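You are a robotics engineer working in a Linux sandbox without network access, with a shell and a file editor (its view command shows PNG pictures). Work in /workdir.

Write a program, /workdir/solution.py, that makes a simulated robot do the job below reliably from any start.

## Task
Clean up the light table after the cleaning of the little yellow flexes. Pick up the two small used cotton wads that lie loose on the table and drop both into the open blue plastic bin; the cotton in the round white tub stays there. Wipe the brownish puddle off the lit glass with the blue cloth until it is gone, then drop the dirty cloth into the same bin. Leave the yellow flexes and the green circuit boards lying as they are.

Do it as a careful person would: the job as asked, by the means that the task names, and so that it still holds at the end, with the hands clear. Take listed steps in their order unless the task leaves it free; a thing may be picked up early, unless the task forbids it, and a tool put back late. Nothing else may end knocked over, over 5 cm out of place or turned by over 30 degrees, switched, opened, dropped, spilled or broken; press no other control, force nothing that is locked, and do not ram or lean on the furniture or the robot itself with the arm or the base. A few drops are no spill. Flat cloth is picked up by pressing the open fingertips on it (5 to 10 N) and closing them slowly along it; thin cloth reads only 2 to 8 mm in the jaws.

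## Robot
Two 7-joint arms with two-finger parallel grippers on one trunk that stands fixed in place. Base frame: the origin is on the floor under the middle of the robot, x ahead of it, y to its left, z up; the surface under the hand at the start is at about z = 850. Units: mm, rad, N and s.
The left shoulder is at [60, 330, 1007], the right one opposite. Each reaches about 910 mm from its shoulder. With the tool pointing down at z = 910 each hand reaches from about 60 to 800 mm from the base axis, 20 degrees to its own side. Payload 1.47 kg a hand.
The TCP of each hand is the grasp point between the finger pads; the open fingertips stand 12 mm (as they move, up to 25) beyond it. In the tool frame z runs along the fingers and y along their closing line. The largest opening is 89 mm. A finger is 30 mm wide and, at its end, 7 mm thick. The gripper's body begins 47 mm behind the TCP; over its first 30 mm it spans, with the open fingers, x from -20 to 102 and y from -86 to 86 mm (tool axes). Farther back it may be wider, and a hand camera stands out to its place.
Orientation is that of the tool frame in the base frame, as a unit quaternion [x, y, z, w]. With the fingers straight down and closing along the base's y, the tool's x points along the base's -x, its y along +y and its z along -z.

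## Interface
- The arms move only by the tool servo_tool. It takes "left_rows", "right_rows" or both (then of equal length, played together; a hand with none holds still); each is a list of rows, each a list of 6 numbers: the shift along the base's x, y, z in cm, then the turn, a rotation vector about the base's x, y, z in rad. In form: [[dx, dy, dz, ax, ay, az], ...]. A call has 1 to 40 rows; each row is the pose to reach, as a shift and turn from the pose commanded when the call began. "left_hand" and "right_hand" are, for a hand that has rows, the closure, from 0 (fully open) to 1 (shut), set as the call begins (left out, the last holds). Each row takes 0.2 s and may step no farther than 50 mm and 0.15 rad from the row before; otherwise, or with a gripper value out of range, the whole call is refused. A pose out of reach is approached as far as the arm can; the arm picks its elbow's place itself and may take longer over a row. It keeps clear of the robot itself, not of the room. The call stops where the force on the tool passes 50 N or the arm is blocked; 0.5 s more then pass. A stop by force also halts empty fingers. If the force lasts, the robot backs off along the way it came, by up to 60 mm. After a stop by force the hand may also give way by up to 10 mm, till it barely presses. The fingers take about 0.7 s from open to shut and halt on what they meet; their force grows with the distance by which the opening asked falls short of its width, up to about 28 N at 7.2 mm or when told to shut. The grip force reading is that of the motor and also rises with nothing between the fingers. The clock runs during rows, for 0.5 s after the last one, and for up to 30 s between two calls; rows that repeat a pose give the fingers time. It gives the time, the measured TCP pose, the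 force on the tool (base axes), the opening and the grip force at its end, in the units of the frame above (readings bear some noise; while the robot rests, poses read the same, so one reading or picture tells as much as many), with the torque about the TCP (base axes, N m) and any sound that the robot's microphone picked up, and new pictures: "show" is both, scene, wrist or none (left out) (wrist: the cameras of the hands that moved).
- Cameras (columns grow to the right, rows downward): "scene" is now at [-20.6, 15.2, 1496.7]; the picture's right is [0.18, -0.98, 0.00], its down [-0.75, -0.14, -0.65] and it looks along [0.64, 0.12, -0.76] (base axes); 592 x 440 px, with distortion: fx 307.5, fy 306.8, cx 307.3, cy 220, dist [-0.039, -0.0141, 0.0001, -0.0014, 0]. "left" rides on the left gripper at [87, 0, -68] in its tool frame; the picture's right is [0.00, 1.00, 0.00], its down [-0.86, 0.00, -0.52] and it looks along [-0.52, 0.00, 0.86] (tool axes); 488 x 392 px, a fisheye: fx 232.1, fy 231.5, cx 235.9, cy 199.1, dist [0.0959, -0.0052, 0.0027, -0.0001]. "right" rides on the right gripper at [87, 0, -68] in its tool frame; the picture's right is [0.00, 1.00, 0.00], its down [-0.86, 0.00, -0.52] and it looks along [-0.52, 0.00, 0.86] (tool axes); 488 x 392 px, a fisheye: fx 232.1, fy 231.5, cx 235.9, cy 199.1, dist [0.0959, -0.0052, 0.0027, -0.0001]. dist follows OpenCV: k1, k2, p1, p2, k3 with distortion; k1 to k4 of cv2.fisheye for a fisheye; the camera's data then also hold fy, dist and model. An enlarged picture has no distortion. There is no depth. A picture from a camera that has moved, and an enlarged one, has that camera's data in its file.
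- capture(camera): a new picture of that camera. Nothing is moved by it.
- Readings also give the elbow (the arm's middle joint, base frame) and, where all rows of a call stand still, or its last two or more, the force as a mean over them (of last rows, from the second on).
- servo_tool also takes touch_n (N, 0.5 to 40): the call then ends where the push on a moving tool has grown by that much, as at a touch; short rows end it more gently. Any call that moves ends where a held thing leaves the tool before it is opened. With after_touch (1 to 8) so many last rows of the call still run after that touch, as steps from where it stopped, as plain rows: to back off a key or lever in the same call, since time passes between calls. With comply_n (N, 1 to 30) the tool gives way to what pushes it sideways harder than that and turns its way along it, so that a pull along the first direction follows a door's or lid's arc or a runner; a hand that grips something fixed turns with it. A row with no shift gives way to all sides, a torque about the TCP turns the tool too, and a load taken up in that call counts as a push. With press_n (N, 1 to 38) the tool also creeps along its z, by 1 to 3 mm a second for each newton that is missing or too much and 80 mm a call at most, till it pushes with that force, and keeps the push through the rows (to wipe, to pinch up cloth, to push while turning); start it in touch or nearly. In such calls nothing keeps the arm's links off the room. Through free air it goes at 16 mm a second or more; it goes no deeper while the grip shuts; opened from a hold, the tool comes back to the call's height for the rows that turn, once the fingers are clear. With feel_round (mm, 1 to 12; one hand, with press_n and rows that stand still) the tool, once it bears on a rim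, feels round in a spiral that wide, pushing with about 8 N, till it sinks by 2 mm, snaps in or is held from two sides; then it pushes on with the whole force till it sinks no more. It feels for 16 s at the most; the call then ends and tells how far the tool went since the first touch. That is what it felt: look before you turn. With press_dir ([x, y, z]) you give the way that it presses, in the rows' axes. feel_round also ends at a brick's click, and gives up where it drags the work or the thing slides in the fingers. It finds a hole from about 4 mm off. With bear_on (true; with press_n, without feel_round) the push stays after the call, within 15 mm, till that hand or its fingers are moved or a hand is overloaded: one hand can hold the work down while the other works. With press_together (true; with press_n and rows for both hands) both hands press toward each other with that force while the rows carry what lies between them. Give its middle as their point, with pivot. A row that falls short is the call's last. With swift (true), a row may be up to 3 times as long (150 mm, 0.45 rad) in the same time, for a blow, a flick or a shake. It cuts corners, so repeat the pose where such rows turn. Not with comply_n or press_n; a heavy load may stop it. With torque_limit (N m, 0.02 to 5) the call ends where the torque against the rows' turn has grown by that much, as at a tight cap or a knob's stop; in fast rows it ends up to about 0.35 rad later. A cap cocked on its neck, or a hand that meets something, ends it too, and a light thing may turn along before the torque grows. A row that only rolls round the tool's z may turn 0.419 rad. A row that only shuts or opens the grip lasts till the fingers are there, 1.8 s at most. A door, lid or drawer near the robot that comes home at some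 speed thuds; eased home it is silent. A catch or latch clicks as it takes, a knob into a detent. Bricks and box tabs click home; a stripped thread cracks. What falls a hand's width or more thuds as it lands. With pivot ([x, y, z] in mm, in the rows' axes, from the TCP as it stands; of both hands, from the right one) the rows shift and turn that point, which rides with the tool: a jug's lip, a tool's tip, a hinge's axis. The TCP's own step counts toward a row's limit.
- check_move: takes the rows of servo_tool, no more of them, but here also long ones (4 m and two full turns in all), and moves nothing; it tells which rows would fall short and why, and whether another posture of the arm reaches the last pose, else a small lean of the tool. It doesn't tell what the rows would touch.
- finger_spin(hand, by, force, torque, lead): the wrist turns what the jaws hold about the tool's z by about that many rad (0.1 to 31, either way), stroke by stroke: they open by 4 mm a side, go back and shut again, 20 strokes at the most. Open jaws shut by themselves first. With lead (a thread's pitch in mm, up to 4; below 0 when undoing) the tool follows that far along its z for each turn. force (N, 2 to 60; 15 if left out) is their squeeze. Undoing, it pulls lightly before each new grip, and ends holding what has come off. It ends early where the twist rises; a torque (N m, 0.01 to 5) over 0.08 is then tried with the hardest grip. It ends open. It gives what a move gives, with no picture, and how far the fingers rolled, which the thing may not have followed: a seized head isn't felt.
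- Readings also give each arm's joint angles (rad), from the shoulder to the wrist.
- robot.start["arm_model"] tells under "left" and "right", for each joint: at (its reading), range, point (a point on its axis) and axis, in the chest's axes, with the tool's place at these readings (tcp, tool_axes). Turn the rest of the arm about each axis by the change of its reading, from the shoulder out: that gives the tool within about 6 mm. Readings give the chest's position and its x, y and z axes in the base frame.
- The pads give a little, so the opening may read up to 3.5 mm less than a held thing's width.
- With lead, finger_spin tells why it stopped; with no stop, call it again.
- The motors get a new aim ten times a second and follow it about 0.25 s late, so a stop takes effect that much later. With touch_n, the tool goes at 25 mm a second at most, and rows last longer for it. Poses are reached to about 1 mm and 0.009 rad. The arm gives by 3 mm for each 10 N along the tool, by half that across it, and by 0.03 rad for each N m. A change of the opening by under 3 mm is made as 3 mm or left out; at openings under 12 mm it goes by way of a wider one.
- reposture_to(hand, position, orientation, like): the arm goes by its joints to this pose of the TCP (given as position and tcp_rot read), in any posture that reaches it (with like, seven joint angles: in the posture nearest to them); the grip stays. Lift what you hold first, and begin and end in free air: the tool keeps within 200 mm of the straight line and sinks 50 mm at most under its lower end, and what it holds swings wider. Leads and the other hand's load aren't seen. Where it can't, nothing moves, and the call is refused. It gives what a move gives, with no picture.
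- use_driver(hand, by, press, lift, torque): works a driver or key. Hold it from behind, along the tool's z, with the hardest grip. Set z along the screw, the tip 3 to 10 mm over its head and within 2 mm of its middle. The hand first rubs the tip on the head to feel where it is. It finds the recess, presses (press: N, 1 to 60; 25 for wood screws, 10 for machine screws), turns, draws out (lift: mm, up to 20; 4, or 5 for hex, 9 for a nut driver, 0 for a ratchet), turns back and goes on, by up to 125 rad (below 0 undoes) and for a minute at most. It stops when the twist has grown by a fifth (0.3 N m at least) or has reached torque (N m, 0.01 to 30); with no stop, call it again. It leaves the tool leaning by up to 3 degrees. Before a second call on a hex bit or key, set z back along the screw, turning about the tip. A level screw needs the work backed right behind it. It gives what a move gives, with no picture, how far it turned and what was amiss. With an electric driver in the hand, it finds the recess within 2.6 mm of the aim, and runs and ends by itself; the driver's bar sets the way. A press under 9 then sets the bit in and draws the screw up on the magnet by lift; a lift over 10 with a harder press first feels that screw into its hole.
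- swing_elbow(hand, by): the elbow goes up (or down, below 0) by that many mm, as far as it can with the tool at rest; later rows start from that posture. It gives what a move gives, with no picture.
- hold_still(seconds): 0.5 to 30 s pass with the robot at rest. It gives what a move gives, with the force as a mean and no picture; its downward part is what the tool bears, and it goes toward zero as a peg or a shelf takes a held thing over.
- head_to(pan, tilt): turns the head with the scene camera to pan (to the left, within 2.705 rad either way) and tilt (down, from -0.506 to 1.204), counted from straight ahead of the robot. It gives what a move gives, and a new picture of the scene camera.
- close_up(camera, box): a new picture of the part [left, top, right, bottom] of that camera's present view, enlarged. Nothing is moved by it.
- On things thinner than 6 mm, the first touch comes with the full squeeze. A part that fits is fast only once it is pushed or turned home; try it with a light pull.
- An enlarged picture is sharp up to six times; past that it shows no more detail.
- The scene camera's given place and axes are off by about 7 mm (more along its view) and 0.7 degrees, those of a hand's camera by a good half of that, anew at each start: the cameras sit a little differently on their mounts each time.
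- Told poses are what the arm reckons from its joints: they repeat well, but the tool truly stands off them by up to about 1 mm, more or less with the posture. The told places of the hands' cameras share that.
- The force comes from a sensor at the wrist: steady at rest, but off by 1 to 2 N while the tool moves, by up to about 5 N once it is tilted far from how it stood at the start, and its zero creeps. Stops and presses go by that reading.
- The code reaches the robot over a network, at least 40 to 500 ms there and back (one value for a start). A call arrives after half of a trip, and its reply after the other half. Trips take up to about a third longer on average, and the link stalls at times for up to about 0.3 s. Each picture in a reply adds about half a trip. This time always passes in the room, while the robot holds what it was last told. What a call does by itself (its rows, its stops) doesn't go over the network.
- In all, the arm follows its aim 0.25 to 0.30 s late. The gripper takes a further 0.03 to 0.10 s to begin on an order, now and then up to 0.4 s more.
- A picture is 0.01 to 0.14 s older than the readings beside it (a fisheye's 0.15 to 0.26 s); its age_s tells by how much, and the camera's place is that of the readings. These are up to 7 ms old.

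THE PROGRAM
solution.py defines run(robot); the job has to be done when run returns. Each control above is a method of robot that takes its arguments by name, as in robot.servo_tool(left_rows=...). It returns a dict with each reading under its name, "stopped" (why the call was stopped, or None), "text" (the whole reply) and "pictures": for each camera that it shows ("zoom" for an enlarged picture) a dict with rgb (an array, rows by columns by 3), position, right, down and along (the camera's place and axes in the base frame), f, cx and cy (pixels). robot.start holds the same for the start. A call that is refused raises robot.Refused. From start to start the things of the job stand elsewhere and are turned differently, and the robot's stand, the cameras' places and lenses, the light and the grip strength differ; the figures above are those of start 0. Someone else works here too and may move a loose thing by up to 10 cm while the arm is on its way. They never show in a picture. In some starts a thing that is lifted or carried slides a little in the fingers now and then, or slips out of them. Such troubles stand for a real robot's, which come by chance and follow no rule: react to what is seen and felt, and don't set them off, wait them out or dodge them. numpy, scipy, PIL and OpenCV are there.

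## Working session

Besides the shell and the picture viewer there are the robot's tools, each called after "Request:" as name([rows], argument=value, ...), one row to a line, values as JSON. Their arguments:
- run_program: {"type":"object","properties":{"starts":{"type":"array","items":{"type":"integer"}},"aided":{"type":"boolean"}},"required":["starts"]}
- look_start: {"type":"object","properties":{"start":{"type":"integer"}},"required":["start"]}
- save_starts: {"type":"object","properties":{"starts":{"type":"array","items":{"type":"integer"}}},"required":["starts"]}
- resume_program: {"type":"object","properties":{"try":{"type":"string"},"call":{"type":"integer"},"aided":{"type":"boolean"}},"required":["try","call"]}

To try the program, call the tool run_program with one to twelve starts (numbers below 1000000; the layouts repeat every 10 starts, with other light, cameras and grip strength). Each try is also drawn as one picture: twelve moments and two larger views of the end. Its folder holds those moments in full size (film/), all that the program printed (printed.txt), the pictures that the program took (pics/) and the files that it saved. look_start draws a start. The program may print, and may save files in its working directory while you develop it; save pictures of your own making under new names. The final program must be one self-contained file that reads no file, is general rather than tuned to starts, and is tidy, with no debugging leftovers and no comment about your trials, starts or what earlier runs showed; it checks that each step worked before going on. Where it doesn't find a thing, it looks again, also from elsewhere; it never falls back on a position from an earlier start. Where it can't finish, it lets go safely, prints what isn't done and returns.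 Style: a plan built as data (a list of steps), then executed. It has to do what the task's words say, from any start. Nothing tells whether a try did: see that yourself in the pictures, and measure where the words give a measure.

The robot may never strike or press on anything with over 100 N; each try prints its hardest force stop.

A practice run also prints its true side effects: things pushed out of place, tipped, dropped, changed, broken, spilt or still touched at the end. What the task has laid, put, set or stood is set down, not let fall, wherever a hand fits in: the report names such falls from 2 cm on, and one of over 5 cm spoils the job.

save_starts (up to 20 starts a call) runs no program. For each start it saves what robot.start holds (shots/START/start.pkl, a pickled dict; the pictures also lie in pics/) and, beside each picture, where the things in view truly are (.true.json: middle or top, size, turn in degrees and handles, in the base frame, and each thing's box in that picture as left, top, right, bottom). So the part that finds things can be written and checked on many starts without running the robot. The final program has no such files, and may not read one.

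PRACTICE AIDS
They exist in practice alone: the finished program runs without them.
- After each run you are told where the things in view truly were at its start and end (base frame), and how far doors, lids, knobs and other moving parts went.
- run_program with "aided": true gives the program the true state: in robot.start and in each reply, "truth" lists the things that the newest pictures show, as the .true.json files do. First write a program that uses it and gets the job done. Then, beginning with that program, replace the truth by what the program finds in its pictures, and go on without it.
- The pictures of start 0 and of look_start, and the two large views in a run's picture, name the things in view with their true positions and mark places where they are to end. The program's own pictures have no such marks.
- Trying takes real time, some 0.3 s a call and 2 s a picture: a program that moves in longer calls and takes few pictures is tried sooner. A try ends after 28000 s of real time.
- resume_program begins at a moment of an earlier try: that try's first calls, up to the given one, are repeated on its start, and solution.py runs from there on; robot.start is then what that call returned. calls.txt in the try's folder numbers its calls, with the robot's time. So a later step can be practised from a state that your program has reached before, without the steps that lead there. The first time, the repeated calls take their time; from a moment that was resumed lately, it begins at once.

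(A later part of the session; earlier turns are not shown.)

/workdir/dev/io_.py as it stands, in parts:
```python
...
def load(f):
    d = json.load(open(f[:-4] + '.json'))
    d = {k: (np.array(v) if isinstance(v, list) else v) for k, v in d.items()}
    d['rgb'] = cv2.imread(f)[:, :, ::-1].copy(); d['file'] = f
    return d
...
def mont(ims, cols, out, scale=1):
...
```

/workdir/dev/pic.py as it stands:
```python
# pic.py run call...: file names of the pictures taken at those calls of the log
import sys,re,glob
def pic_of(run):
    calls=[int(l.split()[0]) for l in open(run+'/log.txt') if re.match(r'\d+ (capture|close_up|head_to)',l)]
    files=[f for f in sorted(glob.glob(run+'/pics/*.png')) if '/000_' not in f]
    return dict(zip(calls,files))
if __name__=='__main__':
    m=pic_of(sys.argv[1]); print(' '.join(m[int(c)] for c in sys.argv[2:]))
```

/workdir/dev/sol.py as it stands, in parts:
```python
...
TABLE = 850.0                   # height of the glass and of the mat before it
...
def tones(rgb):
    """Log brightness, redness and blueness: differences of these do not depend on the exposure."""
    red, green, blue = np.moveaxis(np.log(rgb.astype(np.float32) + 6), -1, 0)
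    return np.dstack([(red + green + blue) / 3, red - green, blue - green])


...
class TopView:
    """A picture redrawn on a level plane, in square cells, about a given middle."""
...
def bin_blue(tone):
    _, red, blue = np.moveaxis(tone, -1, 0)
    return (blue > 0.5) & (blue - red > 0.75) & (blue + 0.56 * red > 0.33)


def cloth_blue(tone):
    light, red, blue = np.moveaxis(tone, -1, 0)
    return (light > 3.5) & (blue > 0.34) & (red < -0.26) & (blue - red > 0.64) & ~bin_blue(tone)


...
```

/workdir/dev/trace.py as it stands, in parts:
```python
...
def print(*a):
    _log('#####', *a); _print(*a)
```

```bash
cd /workdir && cat src/80_job.py src/90_plan.py
```

```text
# ---------------------------------------------------------------- the job

class Job:
    """What is known of the table, and the actions and checks that the plan is made of."""

    def __init__(self, robot):
        self.body = Body(robot)
        self.bin = None
        self.bin_from_head = None       # a rough place, but one that repeats while the bin stands still
        self.bin_is_measured = False    # from above, with a hand's camera
        self.bounds = None              # lowest and highest x and y of the table
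        self.load = None                # what a hand holds
        self.aimed_at = []              # the places of the grasps so far
        self.sightings = []             # places where a wad was seen and which are still to be visited
        self.false_leads = []           # places where a close look showed none
        self.wads_lifted = self.wads_in_bin = 0
        self.puddle = None              # the places that it covered at first
        self.liquid = None              # the places that are still wet
        self.things = None              # the places of what lies near the puddle
        self.cloth_in_bin = False

    # ---- looking over the table

    def get_ready(self):
        for hand in SIDE:
            self.body.make_ready(hand)
        self.survey()
        self.look_into_bin(self.hand_for(self.bin.middle))

    def park_hands(self):
        for hand in SIDE:
            self.body.park(hand)

    def survey(self):
        """With both arms aside, find the table and the bin with the head's camera."""
        self.park_hands()
        for pan, tilt in ((0.0, 0.85), (0.4, 0.9), (-0.4, 0.9)):
            pic = self.body.turn_head(pan, tilt)
            view = TopView(pic, (700, 100), (500, 1000), 4.0)
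            glass = blobs(view.lit(), 30000 / view.cell ** 2)
            found = find_bin(pic)
            if glass and found:
                lit = view.xy[np.any(glass, axis=0)]
                self.bounds = np.array([lit.min(axis=0) - [340, 40], lit.max(axis=0) + 40])
                if not (self.bin_is_measured and self.bin_from_head.is_near(found, 12)):
                    self.bin, self.bin_from_head, self.bin_is_measured = found, found, False
                return pic
        raise Setback("the lit table with the blue bin is not in view")

    def workable(self, xy):
        """Which places are on the table, outside the bin, and near enough to a shoulder."""
        near = [np.linalg.norm(xy - shoulder(hand)[:2], axis=-1) < 770 for hand in SIDE]
        on_top = ((xy > self.bounds[0]) & (xy < self.bounds[1])).all(axis=-1)
        return on_top & (near[0] | near[1]) & ~self.bin.holds(xy)

    def grid(self, step):
        places = np.array(list(product(*(np.arange(*ends, step) for ends in self.bounds.T))))
        return places[self.workable(places)]

    def head_views(self):
        """Enlarged views of the table from the head, the lit glass first."""
        for x, y in product((640, 330), (-10, 400, -420)):
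            if self.workable(square((x, y), 170)[:, :2]).any():
                self.park_hands()
                try:
                    pic = self.body.close_up("scene", square((x, y), (190, 245)))
                except Setback:
                    continue
                yield TopView(pic, (x, y), (220, 270), 1.0, WAD_Z)

    def hand_views(self):
        """Views from above with the hands' cameras: first round the bin, then all over the table."""
        sides = self.bin.world(np.array([[-1, 0], [0, 1], [0, -1], [1, 0]]) * [BIN_LENGTH + 90, BIN_WIDTH + 90] / 2)
        spots = sorted(sides[self.workable(sides)], key=lambda xy: -xy[0])
        spots += sorted(self.grid(200) + 90, key=lambda xy: (xy[1] < 0, abs(xy[1])))
        for xy in spots:
            hand = "left" if xy[1] > 0 else "right"
            try:
                self.body.travel(hand, plan_top_view(hand, xy, 320, self.body.pose(hand)[3], before=30))
            except Setback:
                continue
            yield TopView(self.body.picture(hand), xy, 240, 1.0, WAD_Z)

    def hand_for(self, *places):
        """The hand that best reaches these places and the bin, for which it can lean farther."""
        def strain(hand):
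            reach = [np.linalg.norm(xy - shoulder(hand)[:2]) for xy in places]
            return max(*reach, np.linalg.norm(self.bin.middle - shoulder(hand)[:2]) - 100)
        return min(SIDE, key=strain)

    def look_into_bin(self, hand):
        """Measure the bin's place afresh from above it."""
        for _ in range(4):
            self.body.travel(hand, plan_top_view(hand, self.bin.middle, 385, self.body.pose(hand)[3], before=62), 30)
            pic = self.body.picture(hand)
            found = refit_bin(pic, self.bin, True) if self.holds("cloth") else find_bin(pic)
            self.bin_is_measured = found is not None and found.is_near(self.bin, 40)
            if found is None:
                self.survey()
            else:
                self.bin = found
            if self.bin_is_measured:
                return
        raise Setback("the bin's place is unsure")

    def bin_floor(self, hand):
        """An enlarged view of the bin's floor from the hand that looks into it, and where the floor lies in it."""
        floor = self.bin.world(square((0, 0), (BIN_LENGTH / 2, BIN_WIDTH / 2))[:, :2])
        view = TopView(self.body.close_up(hand, at_height(floor, TABLE)), self.bin.middle, 145, 1.0, WAD_Z + 3)
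        return view, self.bin.holds(view.xy) & view.seen

    # ---- picking up and letting go

    def approach(self, hand, plan, place, is_there):
        """Plan a grasp, go down till just above it and see that the thing is still there.

        Next to the bin, the bin is measured first. Two agreeing looks from above outweigh the look from close by.
        """
        if self.bin.holds(place, 150) or not self.bin_is_measured:
            self.look_into_bin(hand)
        grasp = plan()
        self.body.travel(hand, grasp.hover, opening=grasp.opening)
        self.body.lower(hand, grasp.near)
        confirmed = close_to(place, self.aimed_at[-1:], 6)
        self.aimed_at.append(place)
        if not (confirmed or is_there()):
            raise Setback("what was to be picked up does not show between the fingers")
        return grasp

    def lift(self, load):
        """Take up what the fingers have shut on, by the way that they came."""
        self.load = load
        self.body.move(load.hand, [load.grasp.near], 10)
        self.body.move(load.hand, [load.grasp.hover], 15)
        self.body.rise(load.hand, load.hang)

    def holds(self, name):
        """Whether a hand holds that thing. Squeezed cotton is too thin to tell: it counts as held till let go."""
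        if self.load and self.load.name == "cloth" and self.body.opening(self.load.hand) < 1.0:
            self.load = None
        return self.load is not None and self.load.name == name

    def check_load(self, load):
        if not self.holds(load.name):
            raise Setback(f"the {load.name} is not in the fingers")

    def drop_in_bin(self, spots):
        """Carry the load over the bin, lower it in and let it go."""
        load, hand = self.load, self.load.hand
        if not self.bin_is_measured:
            self.look_into_bin(hand)
        hover, deep = plan_drop(hand, self.bin, self.body.pose(hand)[3], load, spots)
        self.body.travel(hand, hover, 25)
        self.check_load(load)
        found = refit_bin(self.body.picture(hand), self.bin, self.holds("cloth"))
        if found is None or not found.is_near(self.bin, 24):
            self.bin_is_measured = False
            raise Setback("the bin is not where it was")
        self.body.lower(hand, deep)
        self.body.let_go(hand)
        self.load = None
        self.body.move(hand, [hover], 20)

    def put_back(self):
        """Set the load down where it was picked up."""
        hand, grasp = self.load.hand, self.load.grasp
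        self.carry(self.load, grasp.hover[:2], grasp.hover[3])
        self.body.move(hand, [grasp.hover, backed_off(grasp.touch, 12)], 10, touch_n=7)
        self.body.let_go(hand)
        self.load = None
        self.body.move(hand, [grasp.near, grasp.hover], 20)

    def carry(self, load, xy, yaw):
        pose = aloft(load.hand, xy, yaw, load.hang)
        if pose is None:
            raise Setback("that place is out of reach")
        self.body.travel(load.hand, pose, 25)

    # ---- the wads

    def likely_wads(self):
        """Places that may hold a loose wad: the clear ones as they come into view, at last the doubtful ones."""
        while self.sightings:
            yield self.sightings.pop(0)
        self.survey()
        doubtful = []
        for view in itertools.chain(self.head_views(), self.hand_views()):
            for wad in find_wads(view):
                if not self.workable(wad.middle):
                    continue
                if wad.contrast > 2 and not close_to(wad.middle, self.false_leads, 25):
                    self.sightings.append(wad.middle)
                elif not close_to(wad.middle, [other.middle for other in doubtful], 25):
                    doubtful.append(wad)
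            while self.sightings:
                yield self.sightings.pop(0)
        for wad in sorted(doubtful, key=lambda wad: -wad.contrast)[:6]:
            yield wad.middle

    def measure_wad(self, hand, guess):
        """A wad near a place and the things round it, or None.

        It is looked at from above with two yaws: their disagreement tells how the camera sits on the hand.
        """
        looks = []
        for _ in range(5):
            view = self.look_down(hand, guess, unlike=looks[0][0] if looks else None)
            wad = self.nearest_wad(view, guess)
            if wad is None or np.linalg.norm(wad.middle - guess) > (15 if looks else 35):
                wad = wad or self.nearest_wad(TopView(self.body.picture(hand), guess, 160, 1.0, WAD_Z), guess)
                if wad is None:
                    return None
                guess, looks = wad.middle, []
                continue
            guess = wad.middle
            looks.append((self.body.pose(hand)[3], wad, self.body.rotation(hand).as_matrix()[:2, :2]))
            if len(looks) == 2:
                (_, first, axes1), (_, second, axes2) = looks
                shift = np.linalg.solve(axes1 - axes2, second.middle - first.middle)
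                self.body.camera_shift[hand][:2] += shift
                things = view.xy[find_things(view) & (distance_from(view.xy, wad.points) > 4)]
                offset = axes2 @ shift
                return wad._replace(middle=wad.middle + offset, points=wad.points + offset), things[::5] + offset
        return None

    def look_down(self, hand, xy, unlike=None):
        """An enlarged view of a place from straight above it."""
        self.body.travel(hand, plan_top_view(hand, xy, 250, self.body.pose(hand)[3], unlike=unlike))
        return TopView(self.body.close_up(hand, square(xy, 70)), xy, 75, 0.5, WAD_Z)

    def nearest_wad(self, view, xy):
        wads = [wad for wad in find_wads(view) if self.workable(wad.middle)]
        return min(wads, key=lambda wad: np.linalg.norm(wad.middle - xy), default=None)

    def find_a_wad(self):
        """The hand to use, a loose wad and the things round it; None if there is no loose wad."""
        for guess in self.likely_wads():
            hand = self.hand_for(guess)
            measured = self.measure_wad(hand, guess)
            if measured:
                return hand, *measured
            self.false_leads.append(guess)
        return None

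    def wad_is_at(self, hand, xy):
        """Whether the wad still lies before the fingers; the slanting view tells its distance only roughly."""
        if self.bin.hides(self.body.lens(hand)["position"], at_height(xy, TABLE)):
            return True
        wad = self.nearest_wad(TopView(self.body.close_up(hand, square(xy, 45)), xy, 50, 0.5, WAD_Z), xy)
        return wad is not None and room_round(wad.middle[None], xy, self.body.pose(hand)[3], 18, 6) < 0

    def pick_up_wad(self, hand, wad, things):
        self.sightings = [wad.middle] + [xy for xy in self.sightings if not close_to(xy, [wad.middle], 35)]
        grasp = self.approach(hand, lambda: plan_wad_grasp(hand, self.bin, wad, things), wad.middle,
                              lambda: self.wad_is_at(hand, wad.middle))
        self.body.touch_down(hand, grasp.touch, 4)
        self.body.grip(hand, 0, rows=5, press_n=2)
        self.lift(Load("wad", hand, grasp, 0.0, 0.0))
        if not self.body.holds_something(hand):
            still = self.nearest_wad(self.look_down(hand, wad.middle), wad.middle)
            if still is not None and np.linalg.norm(still.middle - wad.middle) < 30:
                self.load = None
                raise Setback("the wad did not come up")
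        self.sightings.pop(0)
        self.wads_lifted += 1

    def bin_a_wad(self):
        before = self.wads_in_bin
        if not self.holds("wad"):
            found = self.find_a_wad()
            if found is None:
                self.count_wads(self.hand_for(self.bin.middle))
                if self.wads_in_bin <= before:
                    raise Setback("no loose wad is in view")
                return
            self.pick_up_wad(*found)
        hand = self.load.hand
        self.drop_in_bin((25, 45, 5) if before else (-50, -30, -10))    # apart, so that they can be counted
        self.count_wads(hand)
        if self.wads_in_bin <= before:
            raise Setback("the wad is not to be seen in the bin")

    def count_wads(self, hand):
        self.look_into_bin(hand)
        self.wads_in_bin = min(wads_on_floor(*self.bin_floor(hand)), self.wads_lifted)

    # ---- the puddle

    def find_puddle(self):
        self.survey()
        for view in itertools.chain(self.head_views(), self.hand_views()):
            for part in blobs(find_liquid(view) & self.workable(view.xy), 450 / view.cell ** 2)[:2]:
                guess = view.xy[part].mean(axis=0)
                hand = self.hand_for(guess)
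                self.body.park(OTHER[hand])
                self.inspect_glass(hand, guess)
                if len(self.liquid) * GLASS_CELL ** 2 > 800:
                    self.puddle = self.liquid
                    return
        raise Setback("no puddle is in view")

    def inspect_glass(self, hand, middle):
        """Look at the glass round a place with a hand's camera, and note the liquid and the things there."""
        self.body.fly(hand, plan_glass_view(hand, self.bin, middle))
        view = TopView(self.body.close_up(hand, square(middle + [40, 0], (110, 150))), middle, 200, GLASS_CELL)
        off = np.linalg.norm(view.xy - middle, axis=-1)
        wet = (find_liquid(view) & (off < 130)) | (find_specks(view) & (off < 95))
        if view.sample(view.lit() | wet, square(middle, 25)[:, :2]).mean() < 0.6:
            raise Setback("the glass is hidden there")
        self.liquid = view.xy[np.any([wet & False] + blobs(wet, 25 / GLASS_CELL ** 2), axis=0)]
        self.things = view.xy[find_things(view) & ~grown(wet, 4)][::5]

    def wipe(self):
        if self.puddle is None:
            self.find_puddle()
        middle = self.puddle.mean(axis=0)
        if not self.holds("cloth"):
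            self.pick_up_cloth(middle)
        load, hand = self.load, self.load.hand
        if not self.bin_is_measured:
            self.look_into_bin(hand)
        stops = plan_wipe(hand, self.bin, load, self.liquid, self.things)
        first = (stops[0] + stops[-1]) / 2
        self.carry(load, first[:2] + away_from(self.bin, first[:2]), first[3])
        self.check_load(load)
        self.body.lower(hand, backed_off(first, 22))
        self.check_load(load)
        self.body.touch_down(hand, first, 16)
        lanes = [stops[k:k + 2] for k in range(0, len(stops), 2)]
        way = [stop for k, lane in enumerate(lanes) for stop in (lane[::-1] if k % 2 else lane)]
        for stop in (way + way[-2:0:-1]) * math.ceil(4 / len(lanes)) + [way[0], first]:
            pose = np.r_[stop[:2], self.body.pose(hand)[2], stop[3:]]
            stopped = self.body.move(hand, [pose], 11, press_n=6)
            self.check_load(load)
            if stopped:
                raise Setback(f"the wiping was interrupted ({stopped})")
        self.body.rise(hand, load.hang)
        aside = (330, 260 * SIDE[hand])
        yaw = min(yaws_for(hand, aside), key=lambda yaw: abs(yaw - first[3]))
        self.carry(load, aside, yaw)
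        self.inspect_glass(OTHER[hand], middle)
        if len(self.liquid):
            raise Setback("some of the puddle is left")

    def glass_is_clean(self):
        return self.puddle is not None and not len(self.liquid)

    # ---- the cloth

    def find_the_cloth(self):
        """Roughly where the cloth lies, seen with the head or else with the hands."""
        head = TopView(self.survey(), self.bounds.mean(axis=0), np.ptp(self.bounds, axis=0) / 2, 2.0, TABLE + 2)
        for view in itertools.chain([head], self.hand_views()):
            view.seen &= self.workable(view.xy)
            cloth = find_cloth(view)
            if cloth is not None:
                return cloth.mean(axis=0)
        raise Setback("the cloth is not in view")

    def pick_up_cloth(self, *then):
        if self.load:
            self.put_back()
        guess = self.find_the_cloth()
        hand = self.hand_for(guess, *then)
        for _ in range(3):
            self.body.travel(hand, plan_top_view(hand, guess, 300, self.body.pose(hand)[3], before=60))
            view = TopView(self.body.picture(hand), guess, 230, 1.5, TABLE + 2)
            view.seen &= ~self.bin.holds(view.xy, -10)
            cloth = find_cloth(view)
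            if cloth is None:
                raise Setback("the cloth is not where it was seen")
            shift, guess = np.linalg.norm(cloth.mean(axis=0) - guess), cloth.mean(axis=0)
            if shift < 30:
                break
        things = view.xy[find_things(view) & (distance_from(view.xy, cloth) > 4)][::3]
        grasp = self.approach(hand, lambda: plan_cloth_grasp(hand, self.bin, cloth, things), guess,
                              lambda: self.cloth_is_at(hand, cloth))
        self.body.touch_down(hand, grasp.touch, 18)
        for opening in [*np.arange(grasp.opening, 25, -13), 22, 12, 0]:
            self.body.grip(hand, opening, press_n=7)
        offsets = cloth - grasp.touch[:2]
        self.lift(Load("cloth", hand, grasp, 10 + np.linalg.norm(offsets, axis=1).max() * 0.8,
                       np.abs(offsets @ unit(grasp.touch[3])).max()))
        self.body.grip(hand, 0)
        self.check_load(self.load)

    def cloth_is_at(self, hand, cloth):
        """Whether the cloth, as far as the hand's camera sees it, still covers these places."""
        view = TopView(self.body.picture(hand), cloth.mean(axis=0), 170, 2.0, TABLE + 2)
        clear = view.seen & ~self.bin.holds(view.xy, 10)
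        expected, seen = (distance_from(view.xy, cloth) < 2) & clear, cloth_blue(view.tones) & clear
        return (expected & seen).sum() > 0.7 * (expected | seen).sum()

    def bin_the_cloth(self):
        if not self.holds("cloth"):
            if self.look_for_cloth_in_bin(self.hand_for(self.bin.middle)):
                return
            self.pick_up_cloth()
        hand = self.load.hand
        self.drop_in_bin((-8, -25, 15))
        if not self.look_for_cloth_in_bin(hand):
            raise Setback("the cloth is not to be seen in the bin")

    def look_for_cloth_in_bin(self, hand):
        """Whether the cloth lies in the bin, with none of it over the rim."""
        self.look_into_bin(hand)
        around = TopView(self.body.picture(hand), self.bin.middle, 220, 1.5)
        around.seen &= ~self.bin.holds(around.xy, 25)
        self.cloth_in_bin = cloth_on_floor(*self.bin_floor(hand)) and find_cloth(around, 600) is None
        return self.cloth_in_bin

    # ---- between tries and at the end

    def recover(self):
        """Bring the hands back into the free air, and see whether the bin still stands where it did."""
        for hand in SIDE:
            self.body.rise(hand, self.load.hang if self.load and self.load.hand == hand else 0.0)
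        self.survey()

    def clear_hands(self):
        if self.load and self.holds(self.load.name):
            self.put_back()
        self.park_hands()

    def hands_are_clear(self):
        return self.load is None and len(self.body.parked) == len(SIDE)


def close_to(xy, places, distance):
    return any(np.linalg.norm(xy - place) < distance for place in places)


def distance_from(xy, points):
    return cKDTree(points).query(xy, distance_upper_bound=30)[0]


# ---------------------------------------------------------------- the plan

Step = namedtuple("Step", "aim action done tries")

PLAN = [
    Step("the bin is found", Job.get_ready, lambda job: job.bin_is_measured, 3),
    Step("the first cotton wad is in the bin", Job.bin_a_wad, lambda job: job.wads_in_bin >= 1, 6),
    Step("the second cotton wad is in the bin", Job.bin_a_wad, lambda job: job.wads_in_bin >= WAD_COUNT, 6),
    Step("the puddle is wiped off the glass", Job.wipe, Job.glass_is_clean, 7),
    Step("the cloth is in the bin", Job.bin_the_cloth, lambda job: job.cloth_in_bin, 6),
    Step("the hands are clear", Job.clear_hands, Job.hands_are_clear, 2),
]


def carry_out(job, step):
    """Try a step till its check holds; gives whether it does."""
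    for attempt in range(step.tries):
        if step.done(job):
            break
        try:
            if attempt:
                job.recover()
            step.action(job)
        except Setback as setback:
            print(f"Setback: {setback}.")
    return step.done(job)


def run(robot):
    job = Job(robot)
    for step in PLAN:
        print("Done:" if carry_out(job, step) else "NOT done:", step.aim + ".")
```

```bash
cd /workdir && cat dev/io_.py dev/faults.py dev/t20.py dev/mont.py; ls runs/027_start50/pics | tail -50 | head -30
```

```text
import json, glob, cv2, numpy as np, os
def load(f):
    d = json.load(open(f[:-4] + '.json'))
    d = {k: (np.array(v) if isinstance(v, list) else v) for k, v in d.items()}
    d['rgb'] = cv2.imread(f)[:, :, ::-1].copy(); d['file'] = f
    return d
def pics(run, pat='*'):
    return [load(f) for f in sorted(glob.glob(f'{run}/pics/{pat}.png'))]
def mont(ims, cols, out, scale=1):
    H = max(i.shape[0] for i in ims); W = max(i.shape[1] for i in ims)
    M = np.zeros(((len(ims) + cols - 1) // cols * H, cols * W, 3), np.uint8)
    for k, i in enumerate(ims):
        if i.ndim == 2: i = np.dstack([i] * 3)
        M[k // cols * H:k // cols * H + i.shape[0], k % cols * W:k % cols * W + i.shape[1]] = i
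    if scale != 1: M = cv2.resize(M, None, fx=scale, fy=scale, interpolation=cv2.INTER_AREA if scale < 1 else cv2.INTER_NEAREST)
    cv2.imwrite(out, M[:, :, ::-1])

# development faults
_run = run
def run(robot):
    rng = np.random.default_rng(int(robot.start['pictures']['scene']['rgb'].astype(np.int64).sum()))
    todo = set(FAULTS)
    jobs = []
    init = Job.__init__
    def grab(self, robot): init(self, robot); jobs.append(self)
    Job.__init__ = grab
    def spill(body, hand, what):
        _log('!!!!! FAULT', what); body.grip(hand, 40, rows=4); body.grip(hand, 0, rows=4)
    fly, move = Body.fly, Body.move
    count = {'wad': 0, 'cloth': 0, 'wipe': 0}
    when = {'wad': rng.integers(1, 3), 'cloth': rng.integers(1, 4), 'wipe': rng.integers(2, 12)}
    def bad_fly(self, hand, pose, *a, **k):
        load = jobs[0].load
        if load and load.hand == hand and load.name + '_slip' in todo:
            count[load.name] += 1
            if count[load.name] == when[load.name]:
                todo.discard(load.name + '_slip'); now = self.pose(hand)
                move(self, hand, [now + (pose - now) * rng.uniform(0.05, 0.7)], 25); spill(self, hand, load.name + ' slips')
        return fly(self, hand, pose, *a, **k)
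    def bad_move(self, hand, poses, *a, **k):
        if k.get('press_n') == 6 and 'wipe_slip' in todo:
            count['wipe'] += 1
            if count['wipe'] == when['wipe']:
                todo.discard('wipe_slip'); _log('!!!!! FAULT cloth slips while wiping')
                now = self.pose(hand); self.grip(hand, 20); move(self, hand, [backed_off(now, 45)], 10); self.grip(hand, 0, rows=4); move(self, hand, [backed_off(now, 15)], 10)
        return move(self, hand, poses, *a, **k)
    Body.fly, Body.move = bad_fly, bad_move
    measure = Job.measure_wad
    skip = [rng.integers(0, 2)]
    def bad_measure(self, hand, guess):
        r = measure(self, hand, guess)
        if r and 'wad_moved' in todo:
            skip[0] -= 1
            if skip[0] < 0:
                todo.discard('wad_moved')
                for _ in range(50):
                    d = rng.uniform(12, 100) * unit(rng.uniform(0, 6.28))
                    if not self.bin.holds(r[0].middle + d, 30) and self.workable(r[0].middle + d) and distance_from(r[0].middle + d, r[1]) > 28: break
                _log('!!!!! FAULT wad believed off by', d.round()); r = r[0]._replace(middle=r[0].middle + d, points=r[0].points + d), r[1]
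        return r
    Job.measure_wad = bad_measure
    look = Job.look_into_bin
    looks = [rng.integers(1, 6)]
    def bad_look(self, hand):
        look(self, hand); looks[0] -= 1
        if looks[0] == 0 and 'bin_moved' in todo:
            d = rng.uniform(25, 100) * unit(rng.uniform(0, 6.28)); _log('!!!!! FAULT bin believed off by', d.round())
            self.bin = Bin(*(self.bin.middle + d), self.bin.heading + rng.normal() * 0.15)
    Job.look_into_bin = bad_look
    _run(robot)
import sys; sys.path.insert(0,'dev')
from t11 import *
from sol import *
def cl_cases():
    for run in sorted(glob.glob('runs/0[12][0-9]_*')):
        try: L=open(run+'/log.txt').read().split('\n')
        except Exception: continue
        m=pic_of(run); bin_=None; call=None; cloth=None; seen=set()
        for l in L:
            g=re.search(r'find_bin Bin\(\[ *([-\d.]+) +([-\d.]+) *\], (-?\d+)',l)
            if g: bin_=Bin(float(g[1]),float(g[2]),math.radians(int(g[3])-90))
            g=re.match(r'(\d+) close_up',l)
            if g: call=int(g[1])
            g=re.search(r'TRUTH microfibre cloth (\[.*\])',l)
            if g: cloth=json.loads(g[1])
            if '_on_floor' in l and call in m and bin_ is not None:
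                has='cloth_on' in l and (cloth is None or (bool(bin_.holds(np.array(cloth[:2]))) and cloth[2]<880))
                key=(has,'cloth_on' in l)
                if key in seen: continue
                seen.add(key); yield run,call,m[call],bin_,has
if __name__=='__main__':
    import pickle
    out=[]
    for run,call,f,b,has in cl_cases():
        v,fl=floor_view(f,b); out.append((run,call,v,fl,has))
    pickle.dump(out,open('view/floors.pkl','wb')); print(len(out),sum(o[4] for o in out))
    sel=[o for o in out if o[4]][::4][:8]+[o for o in out if not o[4]][::-6][:8]
    ims=[]
    for name,fn,lo,hi in (('rgb',None,0,0),('b-r',lambda l,r,b:b-r,0.5,1.7),('blue',lambda l,r,b:b,0.2,1.1),('hue',lambda l,r,b:b+0.9*r,-0.2,0.5)):
        for run,call,v,fl,has in sel[:4]+sel[8:12]:
            if fn is None: ims.append(np.clip(v.rgb*1.6,0,255).astype(np.uint8))
            else: ims.append(cv2.applyColorMap((np.clip((fn(*np.moveaxis(v.tones,-1,0))-lo)/(hi-lo),0,1)*255).astype(np.uint8),cv2.COLORMAP_JET)[...,::-1])
    mont(ims,8,'view/a.png',0.7)
import sys, cv2, numpy as np
out=sys.argv[1]; cols=int(sys.argv[2]); H=int(sys.argv[3]); ims=[]
for f in sys.argv[4:]:
    im=cv2.imread(f); s=H/im.shape[0]
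    im=cv2.resize(im,None,fx=s,fy=s,interpolation=cv2.INTER_AREA if s<1 else cv2.INTER_CUBIC)
    cv2.putText(im,'/'.join(f.split('/')[-3::2])[-30:],(3,14),0,0.45,(0,0,255),1); ims.append(im)
W=max(i.shape[1] for i in ims); H=max(i.shape[0] for i in ims)
rows=(len(ims)+cols-1)//cols; M=np.zeros((rows*H,cols*W,3),np.uint8)
for k,i in enumerate(ims): M[k//cols*H:k//cols*H+i.shape[0],k%cols*W:k%cols*W+i.shape[1]]=i
cv2.imwrite(out,M)
105_scene.json
105_scene.png
107_right.json
107_right.png
112_right.json
112_right.png
145_scene.json
145_scene.png
146_scene.json
146_scene.png
148_left.json
148_left.png
150_scene.json
150_scene.png
151_scene.json
151_scene.png
153_left.json
153_left.png
155_scene.json
155_scene.png
156_scene.json
156_scene.png
158_left.json
158_left.png
160_scene.json
160_scene.png
161_scene.json
161_scene.png
163_left.json
163_left.png
```

```bash
cd /workdir && python3 dev/mont.py view/a.png 3 400 runs/027_start50/pics/145_scene.png runs/027_start53/pics/182_scene.png runs/027_start55/pics/193_scene.png runs/027_start50/pics/148_left.png runs/027_start53/pics/186_left.png runs/027_start55/pics/197_left.png
```

```text
(no output)
```

View /workdir/view/a.png

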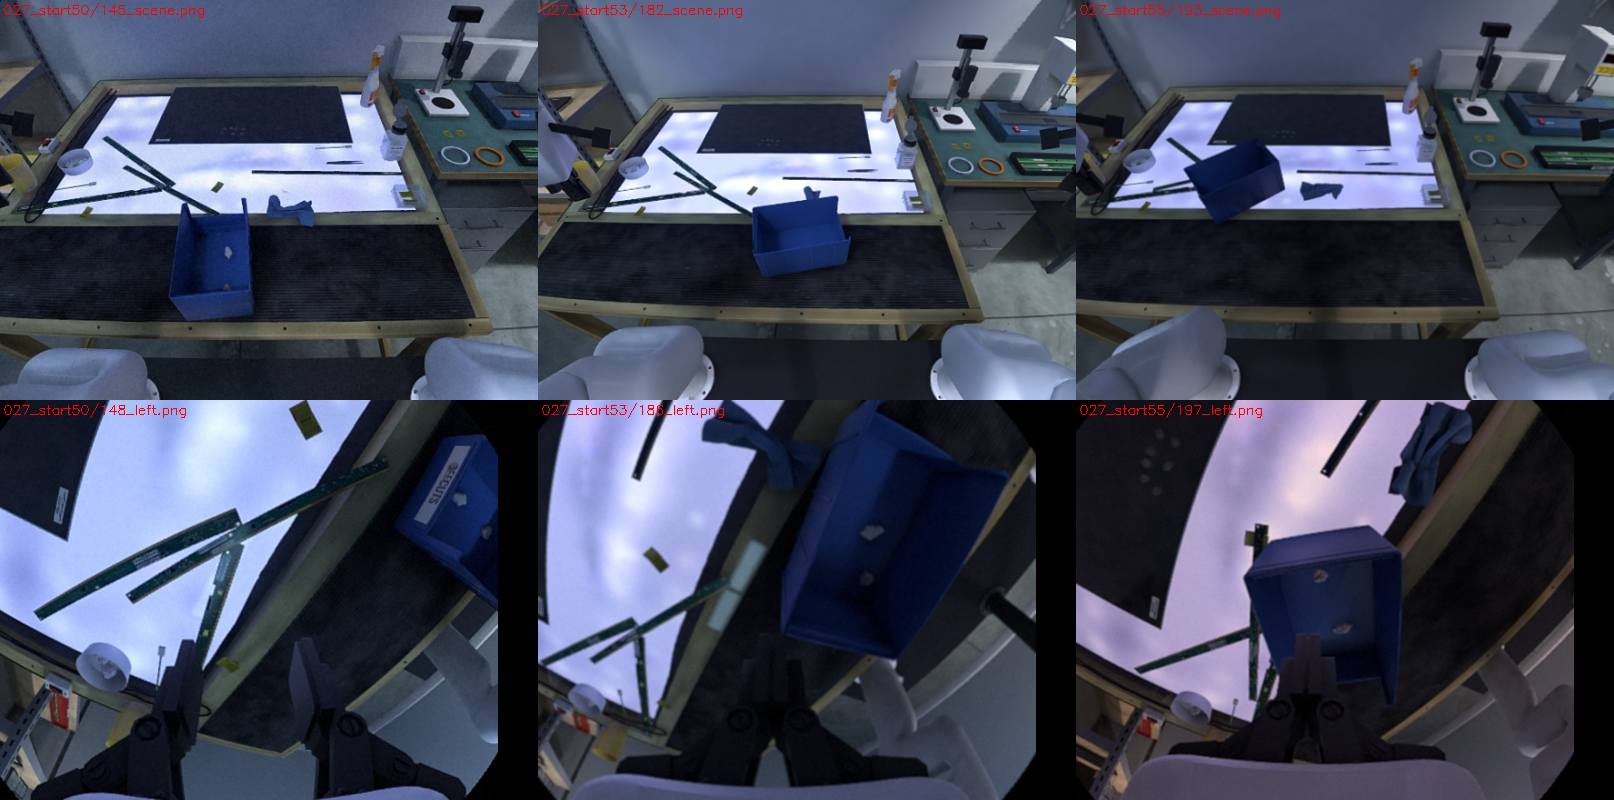

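```bash
cd /workdir && for s in 50 53 55; do echo == $s; grep -n -A60 "FAULT cloth slips" runs/027_start$s/log.txt | cut -c1-170 | grep -v "servo_tool\|swing" | head -24; done; cat dev/trace.py
```

```text
== 50
180:!!!!! FAULT cloth slips while wiping
181-111 t=222.1 servo right n=3 {'right_hand': 0.7752808988764045} p=[515. -24. 882.] [-4.71  0.    0.  ] F=[0.2, -0.1, -0.1] w=19.9 gf=0.1 el=1264 j=[0.4, 0.4, 0.3, 1.8,
182-112 t=223.8 servo right n=6 {} p=[510. -23. 921.] [-4.72 -0.   -0.01] F=[-0.1, -0.3, -0.1] w=19.9 gf=0.0 el=1271 j=[0.4, 0.3, 0.3, 1.8, -0.1, 1.1, 2.2]  
183-113 t=225.4 servo right n=4 {'right_hand': 1.0} p=[510. -23. 921.] [-4.72 -0.   -0.01] F=[-0.1, -0.3, -0.2] w=0.0 gf=21.4 el=1271 j=[0.4, 0.3, 0.3, 1.8, -0.1, 1.1, 2.
184-114 t=226.8 servo right n=4 {} p=[514. -24. 896.] [-4.71  0.    0.  ] F=[-0.1, -0.1, -0.2] w=0.0 gf=22.3 el=1267 j=[0.4, 0.3, 0.3, 1.8, -0.1, 1.0, 2.2]  
185-115 t=228.2 servo right n=4 {'press_n': 6} p=[512.  -1. 879.] [-4.71  0.01  0.  ] F=[0.1, -2.3, 6.9] w=0.0 gf=22.1 el=1259 j=[0.4, 0.4, 0.3, 1.8, -0.1, 1.0, 2.3]  
186-      TRUTH microfibre cloth [513.0, -15.0, 856.0] 
187-##### Setback: the cloth is not in the fingers.
188-116 t=230.8 servo right n=10 {} p=[ 5.110e+02 -1.000e+00  1.027e+03] [-4.71  0.01  0.  ] F=[0.1, 0.0, -0.6] w=0.0 gf=22.1 el=1274 j=[0.4, 0.3, 0.3, 1.5, -0.1, 1.3, 2.
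189-117 t=235.8 servo right n=22 {} p=[ 290. -450. 1190.] [-2. -0.  0.] F=[0.1, -0.1, -0.4] w=0.0 gf=21.8 el=1249 j=[0.5, -0.8, -0.5, 1.9, -0.3, 1.9, -1.1]  
191-119 head_to {'pan': 0.0, 'tilt': 0.85}
192-   > find_bin Bin([334.8 139. ], 94) (0.6s)
193-120 head_to {'pan': 0.0, 'tilt': 0.85}
194-   > find_bin Bin([335.7 139.2], 94) (0.6s)
195-   > find_cloth 567 pts at [612. 335.] (0.0s)
196-121 t=243.6 servo left n=10 {} p=[ 599.  358. 1082.] [ 2.09 -0.   -0.  ] F=[-0.2, 0.2, 0.6] w=44.8 gf=0.0 el=1281 j=[0.1, 0.2, -0.2, 1.4, 0.0, 1.5, -1.1]  
197-122 capture {'camera': 'left'}
198-   > find_cloth None (0.0s)
199-   > pick_up_cloth SETBACK the cloth is not where it was seen
200-##### Setback: the cloth is not where it was seen.
201-123 t=246.1 servo left n=9 {} p=[ 289.  451. 1190.] [ 2.01  0.   -0.  ] F=[-0.6, 0.3, 0.2] w=44.8 gf=0.0 el=1269 j=[-0.0, -0.7, -0.3, 1.9, -0.2, 1.8, -1.4]  
202-124 head_to {'pan': 0.0, 'tilt': 0.85}
203-   > find_bin Bin([334.7 138.8], 94) (0.6s)
204-125 head_to {'pan': 0.0, 'tilt': 0.85}
== 53
235:!!!!! FAULT cloth slips while wiping
236-143 t=315.3 servo left n=3 {'left_hand': 0.7752808988764045} p=[544.  75. 880.] [ 3.13 -0.12  0.  ] F=[-0.2, 0.6, 0.9] w=20.0 gf=0.1 el=1252 j=[0.3, 0.4, 0.2, 1.7, -0
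237-144 t=317.3 servo left n=6 {} p=[549.  76. 920.] [ 3.13 -0.12  0.  ] F=[-0.4, 0.3, 0.1] w=20.0 gf=0.1 el=1256 j=[0.3, 0.4, 0.2, 1.6, -0.0, 1.2, 0.5]  
238-145 t=319.2 servo left n=4 {'left_hand': 1.0} p=[549.  76. 920.] [ 3.14 -0.12  0.  ] F=[-0.2, 0.4, 0.3] w=0.0 gf=22.0 el=1256 j=[0.3, 0.4, 0.2, 1.6, -0.0, 1.2, 0.5]  
239-146 t=320.8 servo left n=4 {} p=[546.  74. 893.] [ 3.13 -0.13  0.01] F=[-0.4, 0.0, 0.2] w=0.0 gf=21.7 el=1252 j=[0.3, 0.4, 0.2, 1.7, -0.1, 1.2, 0.5]  
240-147 t=323.0 servo left n=7 {'press_n': 6} p=[547.  20. 879.] [ 3.15 -0.11 -0.  ] F=[-0.2, 2.5, 7.7] w=0.0 gf=21.7 el=1235 j=[0.3, 0.5, 0.3, 1.6, -0.1, 1.1, 0.6]  
241-      TRUTH microfibre cloth [541.0, 34.0, 857.0] 
242-##### Setback: the cloth is not in the fingers.
243-148 t=325.8 servo left n=10 {} p=[ 547.   20. 1026.] [ 3.15 -0.11 -0.  ] F=[-0.2, 0.2, 0.2] w=0.0 gf=22.1 el=1246 j=[0.4, 0.5, 0.3, 1.2, -0.1, 1.5, 0.6]  
244-      TRUTH microfibre cloth [541.0, 39.0, 859.0] 
245-149 t=329.3 servo left n=13 {} p=[ 290.  450. 1190.] [2. 0. 0.] F=[-0.4, 0.4, -0.4] w=0.0 gf=22.0 el=1266 j=[0.1, -0.7, -0.3, 1.9, -0.2, 1.9, -1.3]  
247-151 head_to {'pan': 0.0, 'tilt': 0.85}
248-   > find_bin Bin([370.8  45.4], 371) (0.7s)
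249-152 head_to {'pan': 0.0, 'tilt': 0.85}
250-   > find_bin Bin([372.2  45.3], 371) (0.8s)
251-   > find_cloth None (0.0s)
252-153 t=339.1 servo left n=11 {} p=[ 468.  133. 1102.] [ 2.09 -0.   -0.  ] F=[-0.3, 0.4, 0.4] w=0.0 gf=21.8 el=1303 j=[0.1, -0.1, 0.3, 1.7, 0.0, 1.5, -0.6]  
254-155 capture {'camera': 'left'}
255-   > find_cloth None (0.0s)
256-156 t=344.4 servo left n=10 {} p=[ 290.  449. 1189.] [ 2.01 -0.   -0.  ] F=[-0.3, 0.5, 0.3] w=0.0 gf=21.9 el=1272 j=[-0.1, -0.6, -0.2, 1.9, -0.1, 1.8, -1.4]  
257-157 t=347.3 servo right n=10 {} p=[ 382. -149. 1102.] [-2.09  0.    0.  ] F=[-0.4, -0.7, 0.5] w=44.8 gf=0.1 el=1294 j=[-0.1, -0.4, 0.5, 2.0, 0.2, 1.5, -0.7]  
259-159 capture {'camera': 'right'}
260-   > find_cloth None (0.0s)
261-160 t=351.9 servo right n=9 {} p=[ 289. -451. 1190.] [-2.  0. -0.] F=[-0.2, 0.0, 0.5] w=44.8 gf=0.0 el=1263 j=[0.2, -0.7, -0.3, 1.9, -0.2, 1.9, -1.3]  
== 55
255:!!!!! FAULT cloth slips while wiping
256-155 t=311.6 servo left n=3 {'left_hand': 0.7752808988764045} p=[585.  94. 879.] [ 1.57 -0.    0.  ] F=[0.3, 0.3, 2.5] w=19.6 gf=0.1 el=1240 j=[-0.1, 0.5, 0.6, 1.7, -0
257-156 t=313.4 servo left n=6 {} p=[584.  94. 920.] [ 1.57 -0.    0.  ] F=[0.2, 0.3, 0.0] w=19.6 gf=0.0 el=1250 j=[-0.1, 0.5, 0.6, 1.7, -0.3, 1.1, -1.0]  
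258-157 t=315.1 servo left n=4 {'left_hand': 1.0} p=[584.  95. 920.] [ 1.57 -0.    0.  ] F=[0.2, 0.3, -0.3] w=0.0 gf=19.8 el=1250 j=[-0.1, 0.5, 0.6, 1.7, -0.3, 1.1, -1.0]
259-158 t=316.5 servo left n=4 {} p=[584.  94. 892.] [ 1.57 -0.    0.  ] F=[0.1, 0.7, 0.5] w=0.0 gf=19.8 el=1244 j=[-0.1, 0.5, 0.6, 1.7, -0.3, 1.1, -0.9]  
260-159 t=317.7 servo left n=3 {'press_n': 6} p=[586. 105. 878.] [ 1.57  0.01 -0.  ] F=[-0.7, -1.4, 6.7] w=0.0 gf=20.4 el=1244 j=[-0.1, 0.5, 0.6, 1.7, -0.3, 1.0, -1.0]  
261-      TRUTH microfibre cloth [582.0, 103.0, 859.0] 
262-##### Setback: the cloth is not in the fingers.
263-160 t=320.3 servo left n=10 {} p=[ 585.  107. 1025.] [1.57 0.   0.  ] F=[0.1, 0.4, -0.3] w=0.0 gf=20.5 el=1264 j=[-0.1, 0.4, 0.6, 1.5, -0.2, 1.4, -1.0]  
264-161 t=323.3 servo left n=12 {} p=[ 290.  450. 1190.] [ 2. -0. -0.] F=[0.0, 0.0, 0.0] w=0.0 gf=20.1 el=1276 j=[-0.5, -0.6, 0.0, 1.9, 0.0, 1.8, -1.6]  
265-162 head_to {'pan': 0.0, 'tilt': 0.85}
266-   > find_bin Bin([580.8 364.6], 220) (0.7s)
267-163 head_to {'pan': 0.0, 'tilt': 0.85}
268-   > find_bin Bin([585.1 368.1], 220) (0.6s)
269-   > find_cloth None (0.0s)
270-164 t=330.2 servo left n=12 {} p=[ 645.  280. 1102.] [2.09 0.   0.  ] F=[0.3, 0.4, 0.2] w=0.0 gf=20.1 el=1245 j=[-0.2, 0.5, 0.4, 1.0, -0.2, 1.7, -0.9]  
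272-166 capture {'camera': 'left'}
273-   > find_cloth None (0.0s)
274-167 t=333.3 servo left n=7 {} p=[ 635.  482. 1102.] [ 2.1 -0.  -0. ] F=[0.1, 0.3, 0.1] w=0.0 gf=20.6 el=1237 j=[-0.5, 0.5, 0.4, 1.0, -0.2, 1.7, -1.2]  
276-169 capture {'camera': 'left'}
277-   > find_cloth None (0.0s)
278-170 t=336.6 servo left n=8 {} p=[ 449.  331. 1102.] [2.09 0.   0.  ] F=[0.6, 0.7, 0.1] w=0.0 gf=20.2 el=1300 j=[-0.5, -0.3, 0.4, 2.0, 0.1, 1.5, -1.2]  
280-172 capture {'camera': 'left'}
281-   > find_cloth None (0.0s)


# development trace
import time as _time
def _log(*a):
    with open('log.txt', 'a') as f: _print(*a, file=f)
_call = Body.call
def _traced(self, control, **a):
    try: rep = _call(self, control, **a)
    except Setback as e:
        _log('   REFUSED', e); raise
    self.n = getattr(self, 'n', 0) + 1
    h = a.get('hand') or ('left' if 'left_rows' in a else 'right' if 'right_rows' in a else None)
    if h:
        o = {k: v for k, v in a.items() if k in ('touch_n', 'press_n', h + '_hand')}
        _log(f"{self.n} t={rep['t']} {control[:5]} {h} n={len(a.get(h + '_rows', []))} {o} p={self.pose(h)[:3].round(0)} {self.pose(h)[3:].round(2)} F={rep[h + '_wrist_force']} w={rep[h + '_grip_width']} gf={rep[h + '_finger_force']} el={rep[h + '_elbow'][2]:.0f} j={np.round(rep[h + '_joint angles'], 1).tolist()} {(rep['stopped'] or '')[:130]} {rep.get('sound', '')}")
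    else: _log(self.n, control, a)
    for t in rep.get('truth', []):
        if 'fresh' not in t['name'] and 'wad' in t['name'] or 'bin' in t['name'] or 'cloth' in t['name']:
            old = _seen.get(t['name'])
            if old is None or np.linalg.norm(np.subtract(old, t['centre'])) > 3: _log('      TRUTH', t['name'], t['centre'], t.get('yaw', ''))
            _seen[t['name']] = t['centre']
    return rep
_seen = {}
Body.call = _traced
def _brief(r):
    if isinstance(r, Bin): return f"Bin({r.middle.round(1)}, {math.degrees(r.heading) + 90:.0f})"
    if isinstance(r, Wad): return f"Wad({r.middle.round(1)} c={r.contrast:.1f} {r.width:.0f}x{r.length:.0f})"
    if isinstance(r, np.ndarray): return str(r.round(2).tolist()) if r.size < 10 else f"{len(r)} pts at {r.mean(axis=0).round(0) if len(r) else ''}"
    if isinstance(r, (list, tuple)): return '[' + ', '.join(map(_brief, r)) + ']'
    return str(r)[:60] if not isinstance(r, dict) else 'pic'
def _wrap(f, name):
    def g(*a, **k):
        t = _time.process_time()
        try: r = f(*a, **k)
        except Setback as e:
            _log('   >', name, 'SETBACK', e); raise
        _log('   >', name, _brief(r), f"({_time.process_time() - t:.1f}s)"); return r
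    return g
for _n in ('find_bin', 'find_wads', 'find_cloth', 'refit_bin', 'wads_on_floor', 'cloth_on_floor', 'plan_wad_grasp', 'plan_cloth_grasp', 'plan_drop', 'plan_wipe'):
    globals()[_n] = _wrap(globals()[_n], _n)
for _n in ('measure_wad', 'inspect_glass', 'cloth_is_at', 'wad_is_at', 'pick_up_cloth'):
    setattr(Job, _n, _wrap(getattr(Job, _n), _n))
_print = print
def print(*a):
    _log('#####', *a); _print(*a)
```

```bash
cd /workdir && cat dev/t11.py | head -40; cat > dev/t21.py <<'E'
import sys; sys.path.insert(0,'dev')
from io_ import *
import importlib, sol
from sol import *
fs=['runs/027_start50/pics/145_scene.png','runs/027_start53/pics/182_scene.png','runs/027_start55/pics/193_scene.png','runs/027_start53/pics/186_left.png','runs/027_start55/pics/197_left.png']
at=[(513,-15),(541,39),(582,103),(541,39),(582,103)]
ims=[]
for f,a in zip(fs,at):
    p=load(f); v=TopView(p,(520,130),300,1.5,TABLE+2)
    near=(np.linalg.norm(v.xy-a,axis=-1)<15)&v.seen
    print(f, np.percentile(v.tones[near],[10,50,90],axis=0).round(2).T.tolist(), np.median(v.rgb[near],axis=0))
    m=np.clip(v.rgb*1.5,0,255).astype(np.uint8); o=m.copy(); o[cloth_blue(v.tones)]=(0,255,0); o[bin_blue(v.tones)]=(255,0,0)
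    ims+= [m[::-1,::-1],o[::-1,::-1]]
mont(ims[::2]+ims[1::2],5,'view/a.png',0.8)
E
python3 dev/t21.py
```

```text
# all bin-floor pictures of the runs: the count against the truth
import sys,re,glob,math,json,pickle; sys.path.insert(0,'dev')
import numpy as np, cv2
from io_ import *
from pic import pic_of
import sol
def cases(word):
    for run in sorted(glob.glob('runs/0[0-9][0-9]_*')):
        try: L=open(run+'/log.txt').read().split('\n')
        except Exception: continue
        m=pic_of(run); bin_=None; call=None; wads={}; tb=None
        for l in L:
            g=re.search(r'find_bin Bin\(\[ *([-\d.]+) +([-\d.]+) *\], (-?\d+)',l)
            if g: bin_=sol.Bin(float(g[1]),float(g[2]),math.radians(int(g[3])-90))
            g=re.match(r'(\d+) close_up',l)
            if g: call=int(g[1])
            g=re.search(r'TRUTH (.*wad) (\[.*\])',l)
            if g: wads[g[1]]=json.loads(g[2])
            if '> '+word in l and call in m and bin_ is not None:
                n=sum(bool(bin_.holds(np.array(w[:2]))) and w[2]<880 for w in wads.values()) if wads else None
                yield run,call,m[call],bin_,n,l.split()[2]
def floor_view(f,b):
    v=sol.TopView(load(f),b.middle,145,1.0,sol.WAD_Z+3); return v,b.holds(v.xy)&v.seen
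if __name__=='__main__':
    bad=0;tot=0
    for run,call,f,b,n,said in cases('wads_on_floor'):
        v,fl=floor_view(f,b); k=sol.wads_on_floor(v,fl); tot+=1
        if k!=n: bad+=1; print(run,call,f,'truth',n,'said',said,'now',k)
    print(bad,'of',tot)
runs/027_start50/pics/145_scene.png [[4.0, 4.17, 4.53], [-0.5, -0.41, -0.31], [0.49, 0.59, 0.67]] [ 36.  56. 104.]
runs/027_start53/pics/182_scene.png [[3.97, 4.01, 5.04], [-0.65, -0.62, -0.14], [0.3, 0.83, 0.86]] [ 22.  46. 113.]
runs/027_start55/pics/193_scene.png [[3.92, 3.99, 4.56], [-0.46, -0.41, -0.16], [0.43, 0.58, 0.62]] [28. 45. 86.]
runs/027_start53/pics/186_left.png [[3.22, 3.65, 3.81], [-0.51, -0.47, -0.25], [0.48, 0.57, 0.62]] [18. 32. 60.]
runs/027_start55/pics/197_left.png [[2.92, 3.73, 3.93], [-0.33, -0.29, -0.23], [0.47, 0.5, 0.71]] [24. 35. 60.]
```

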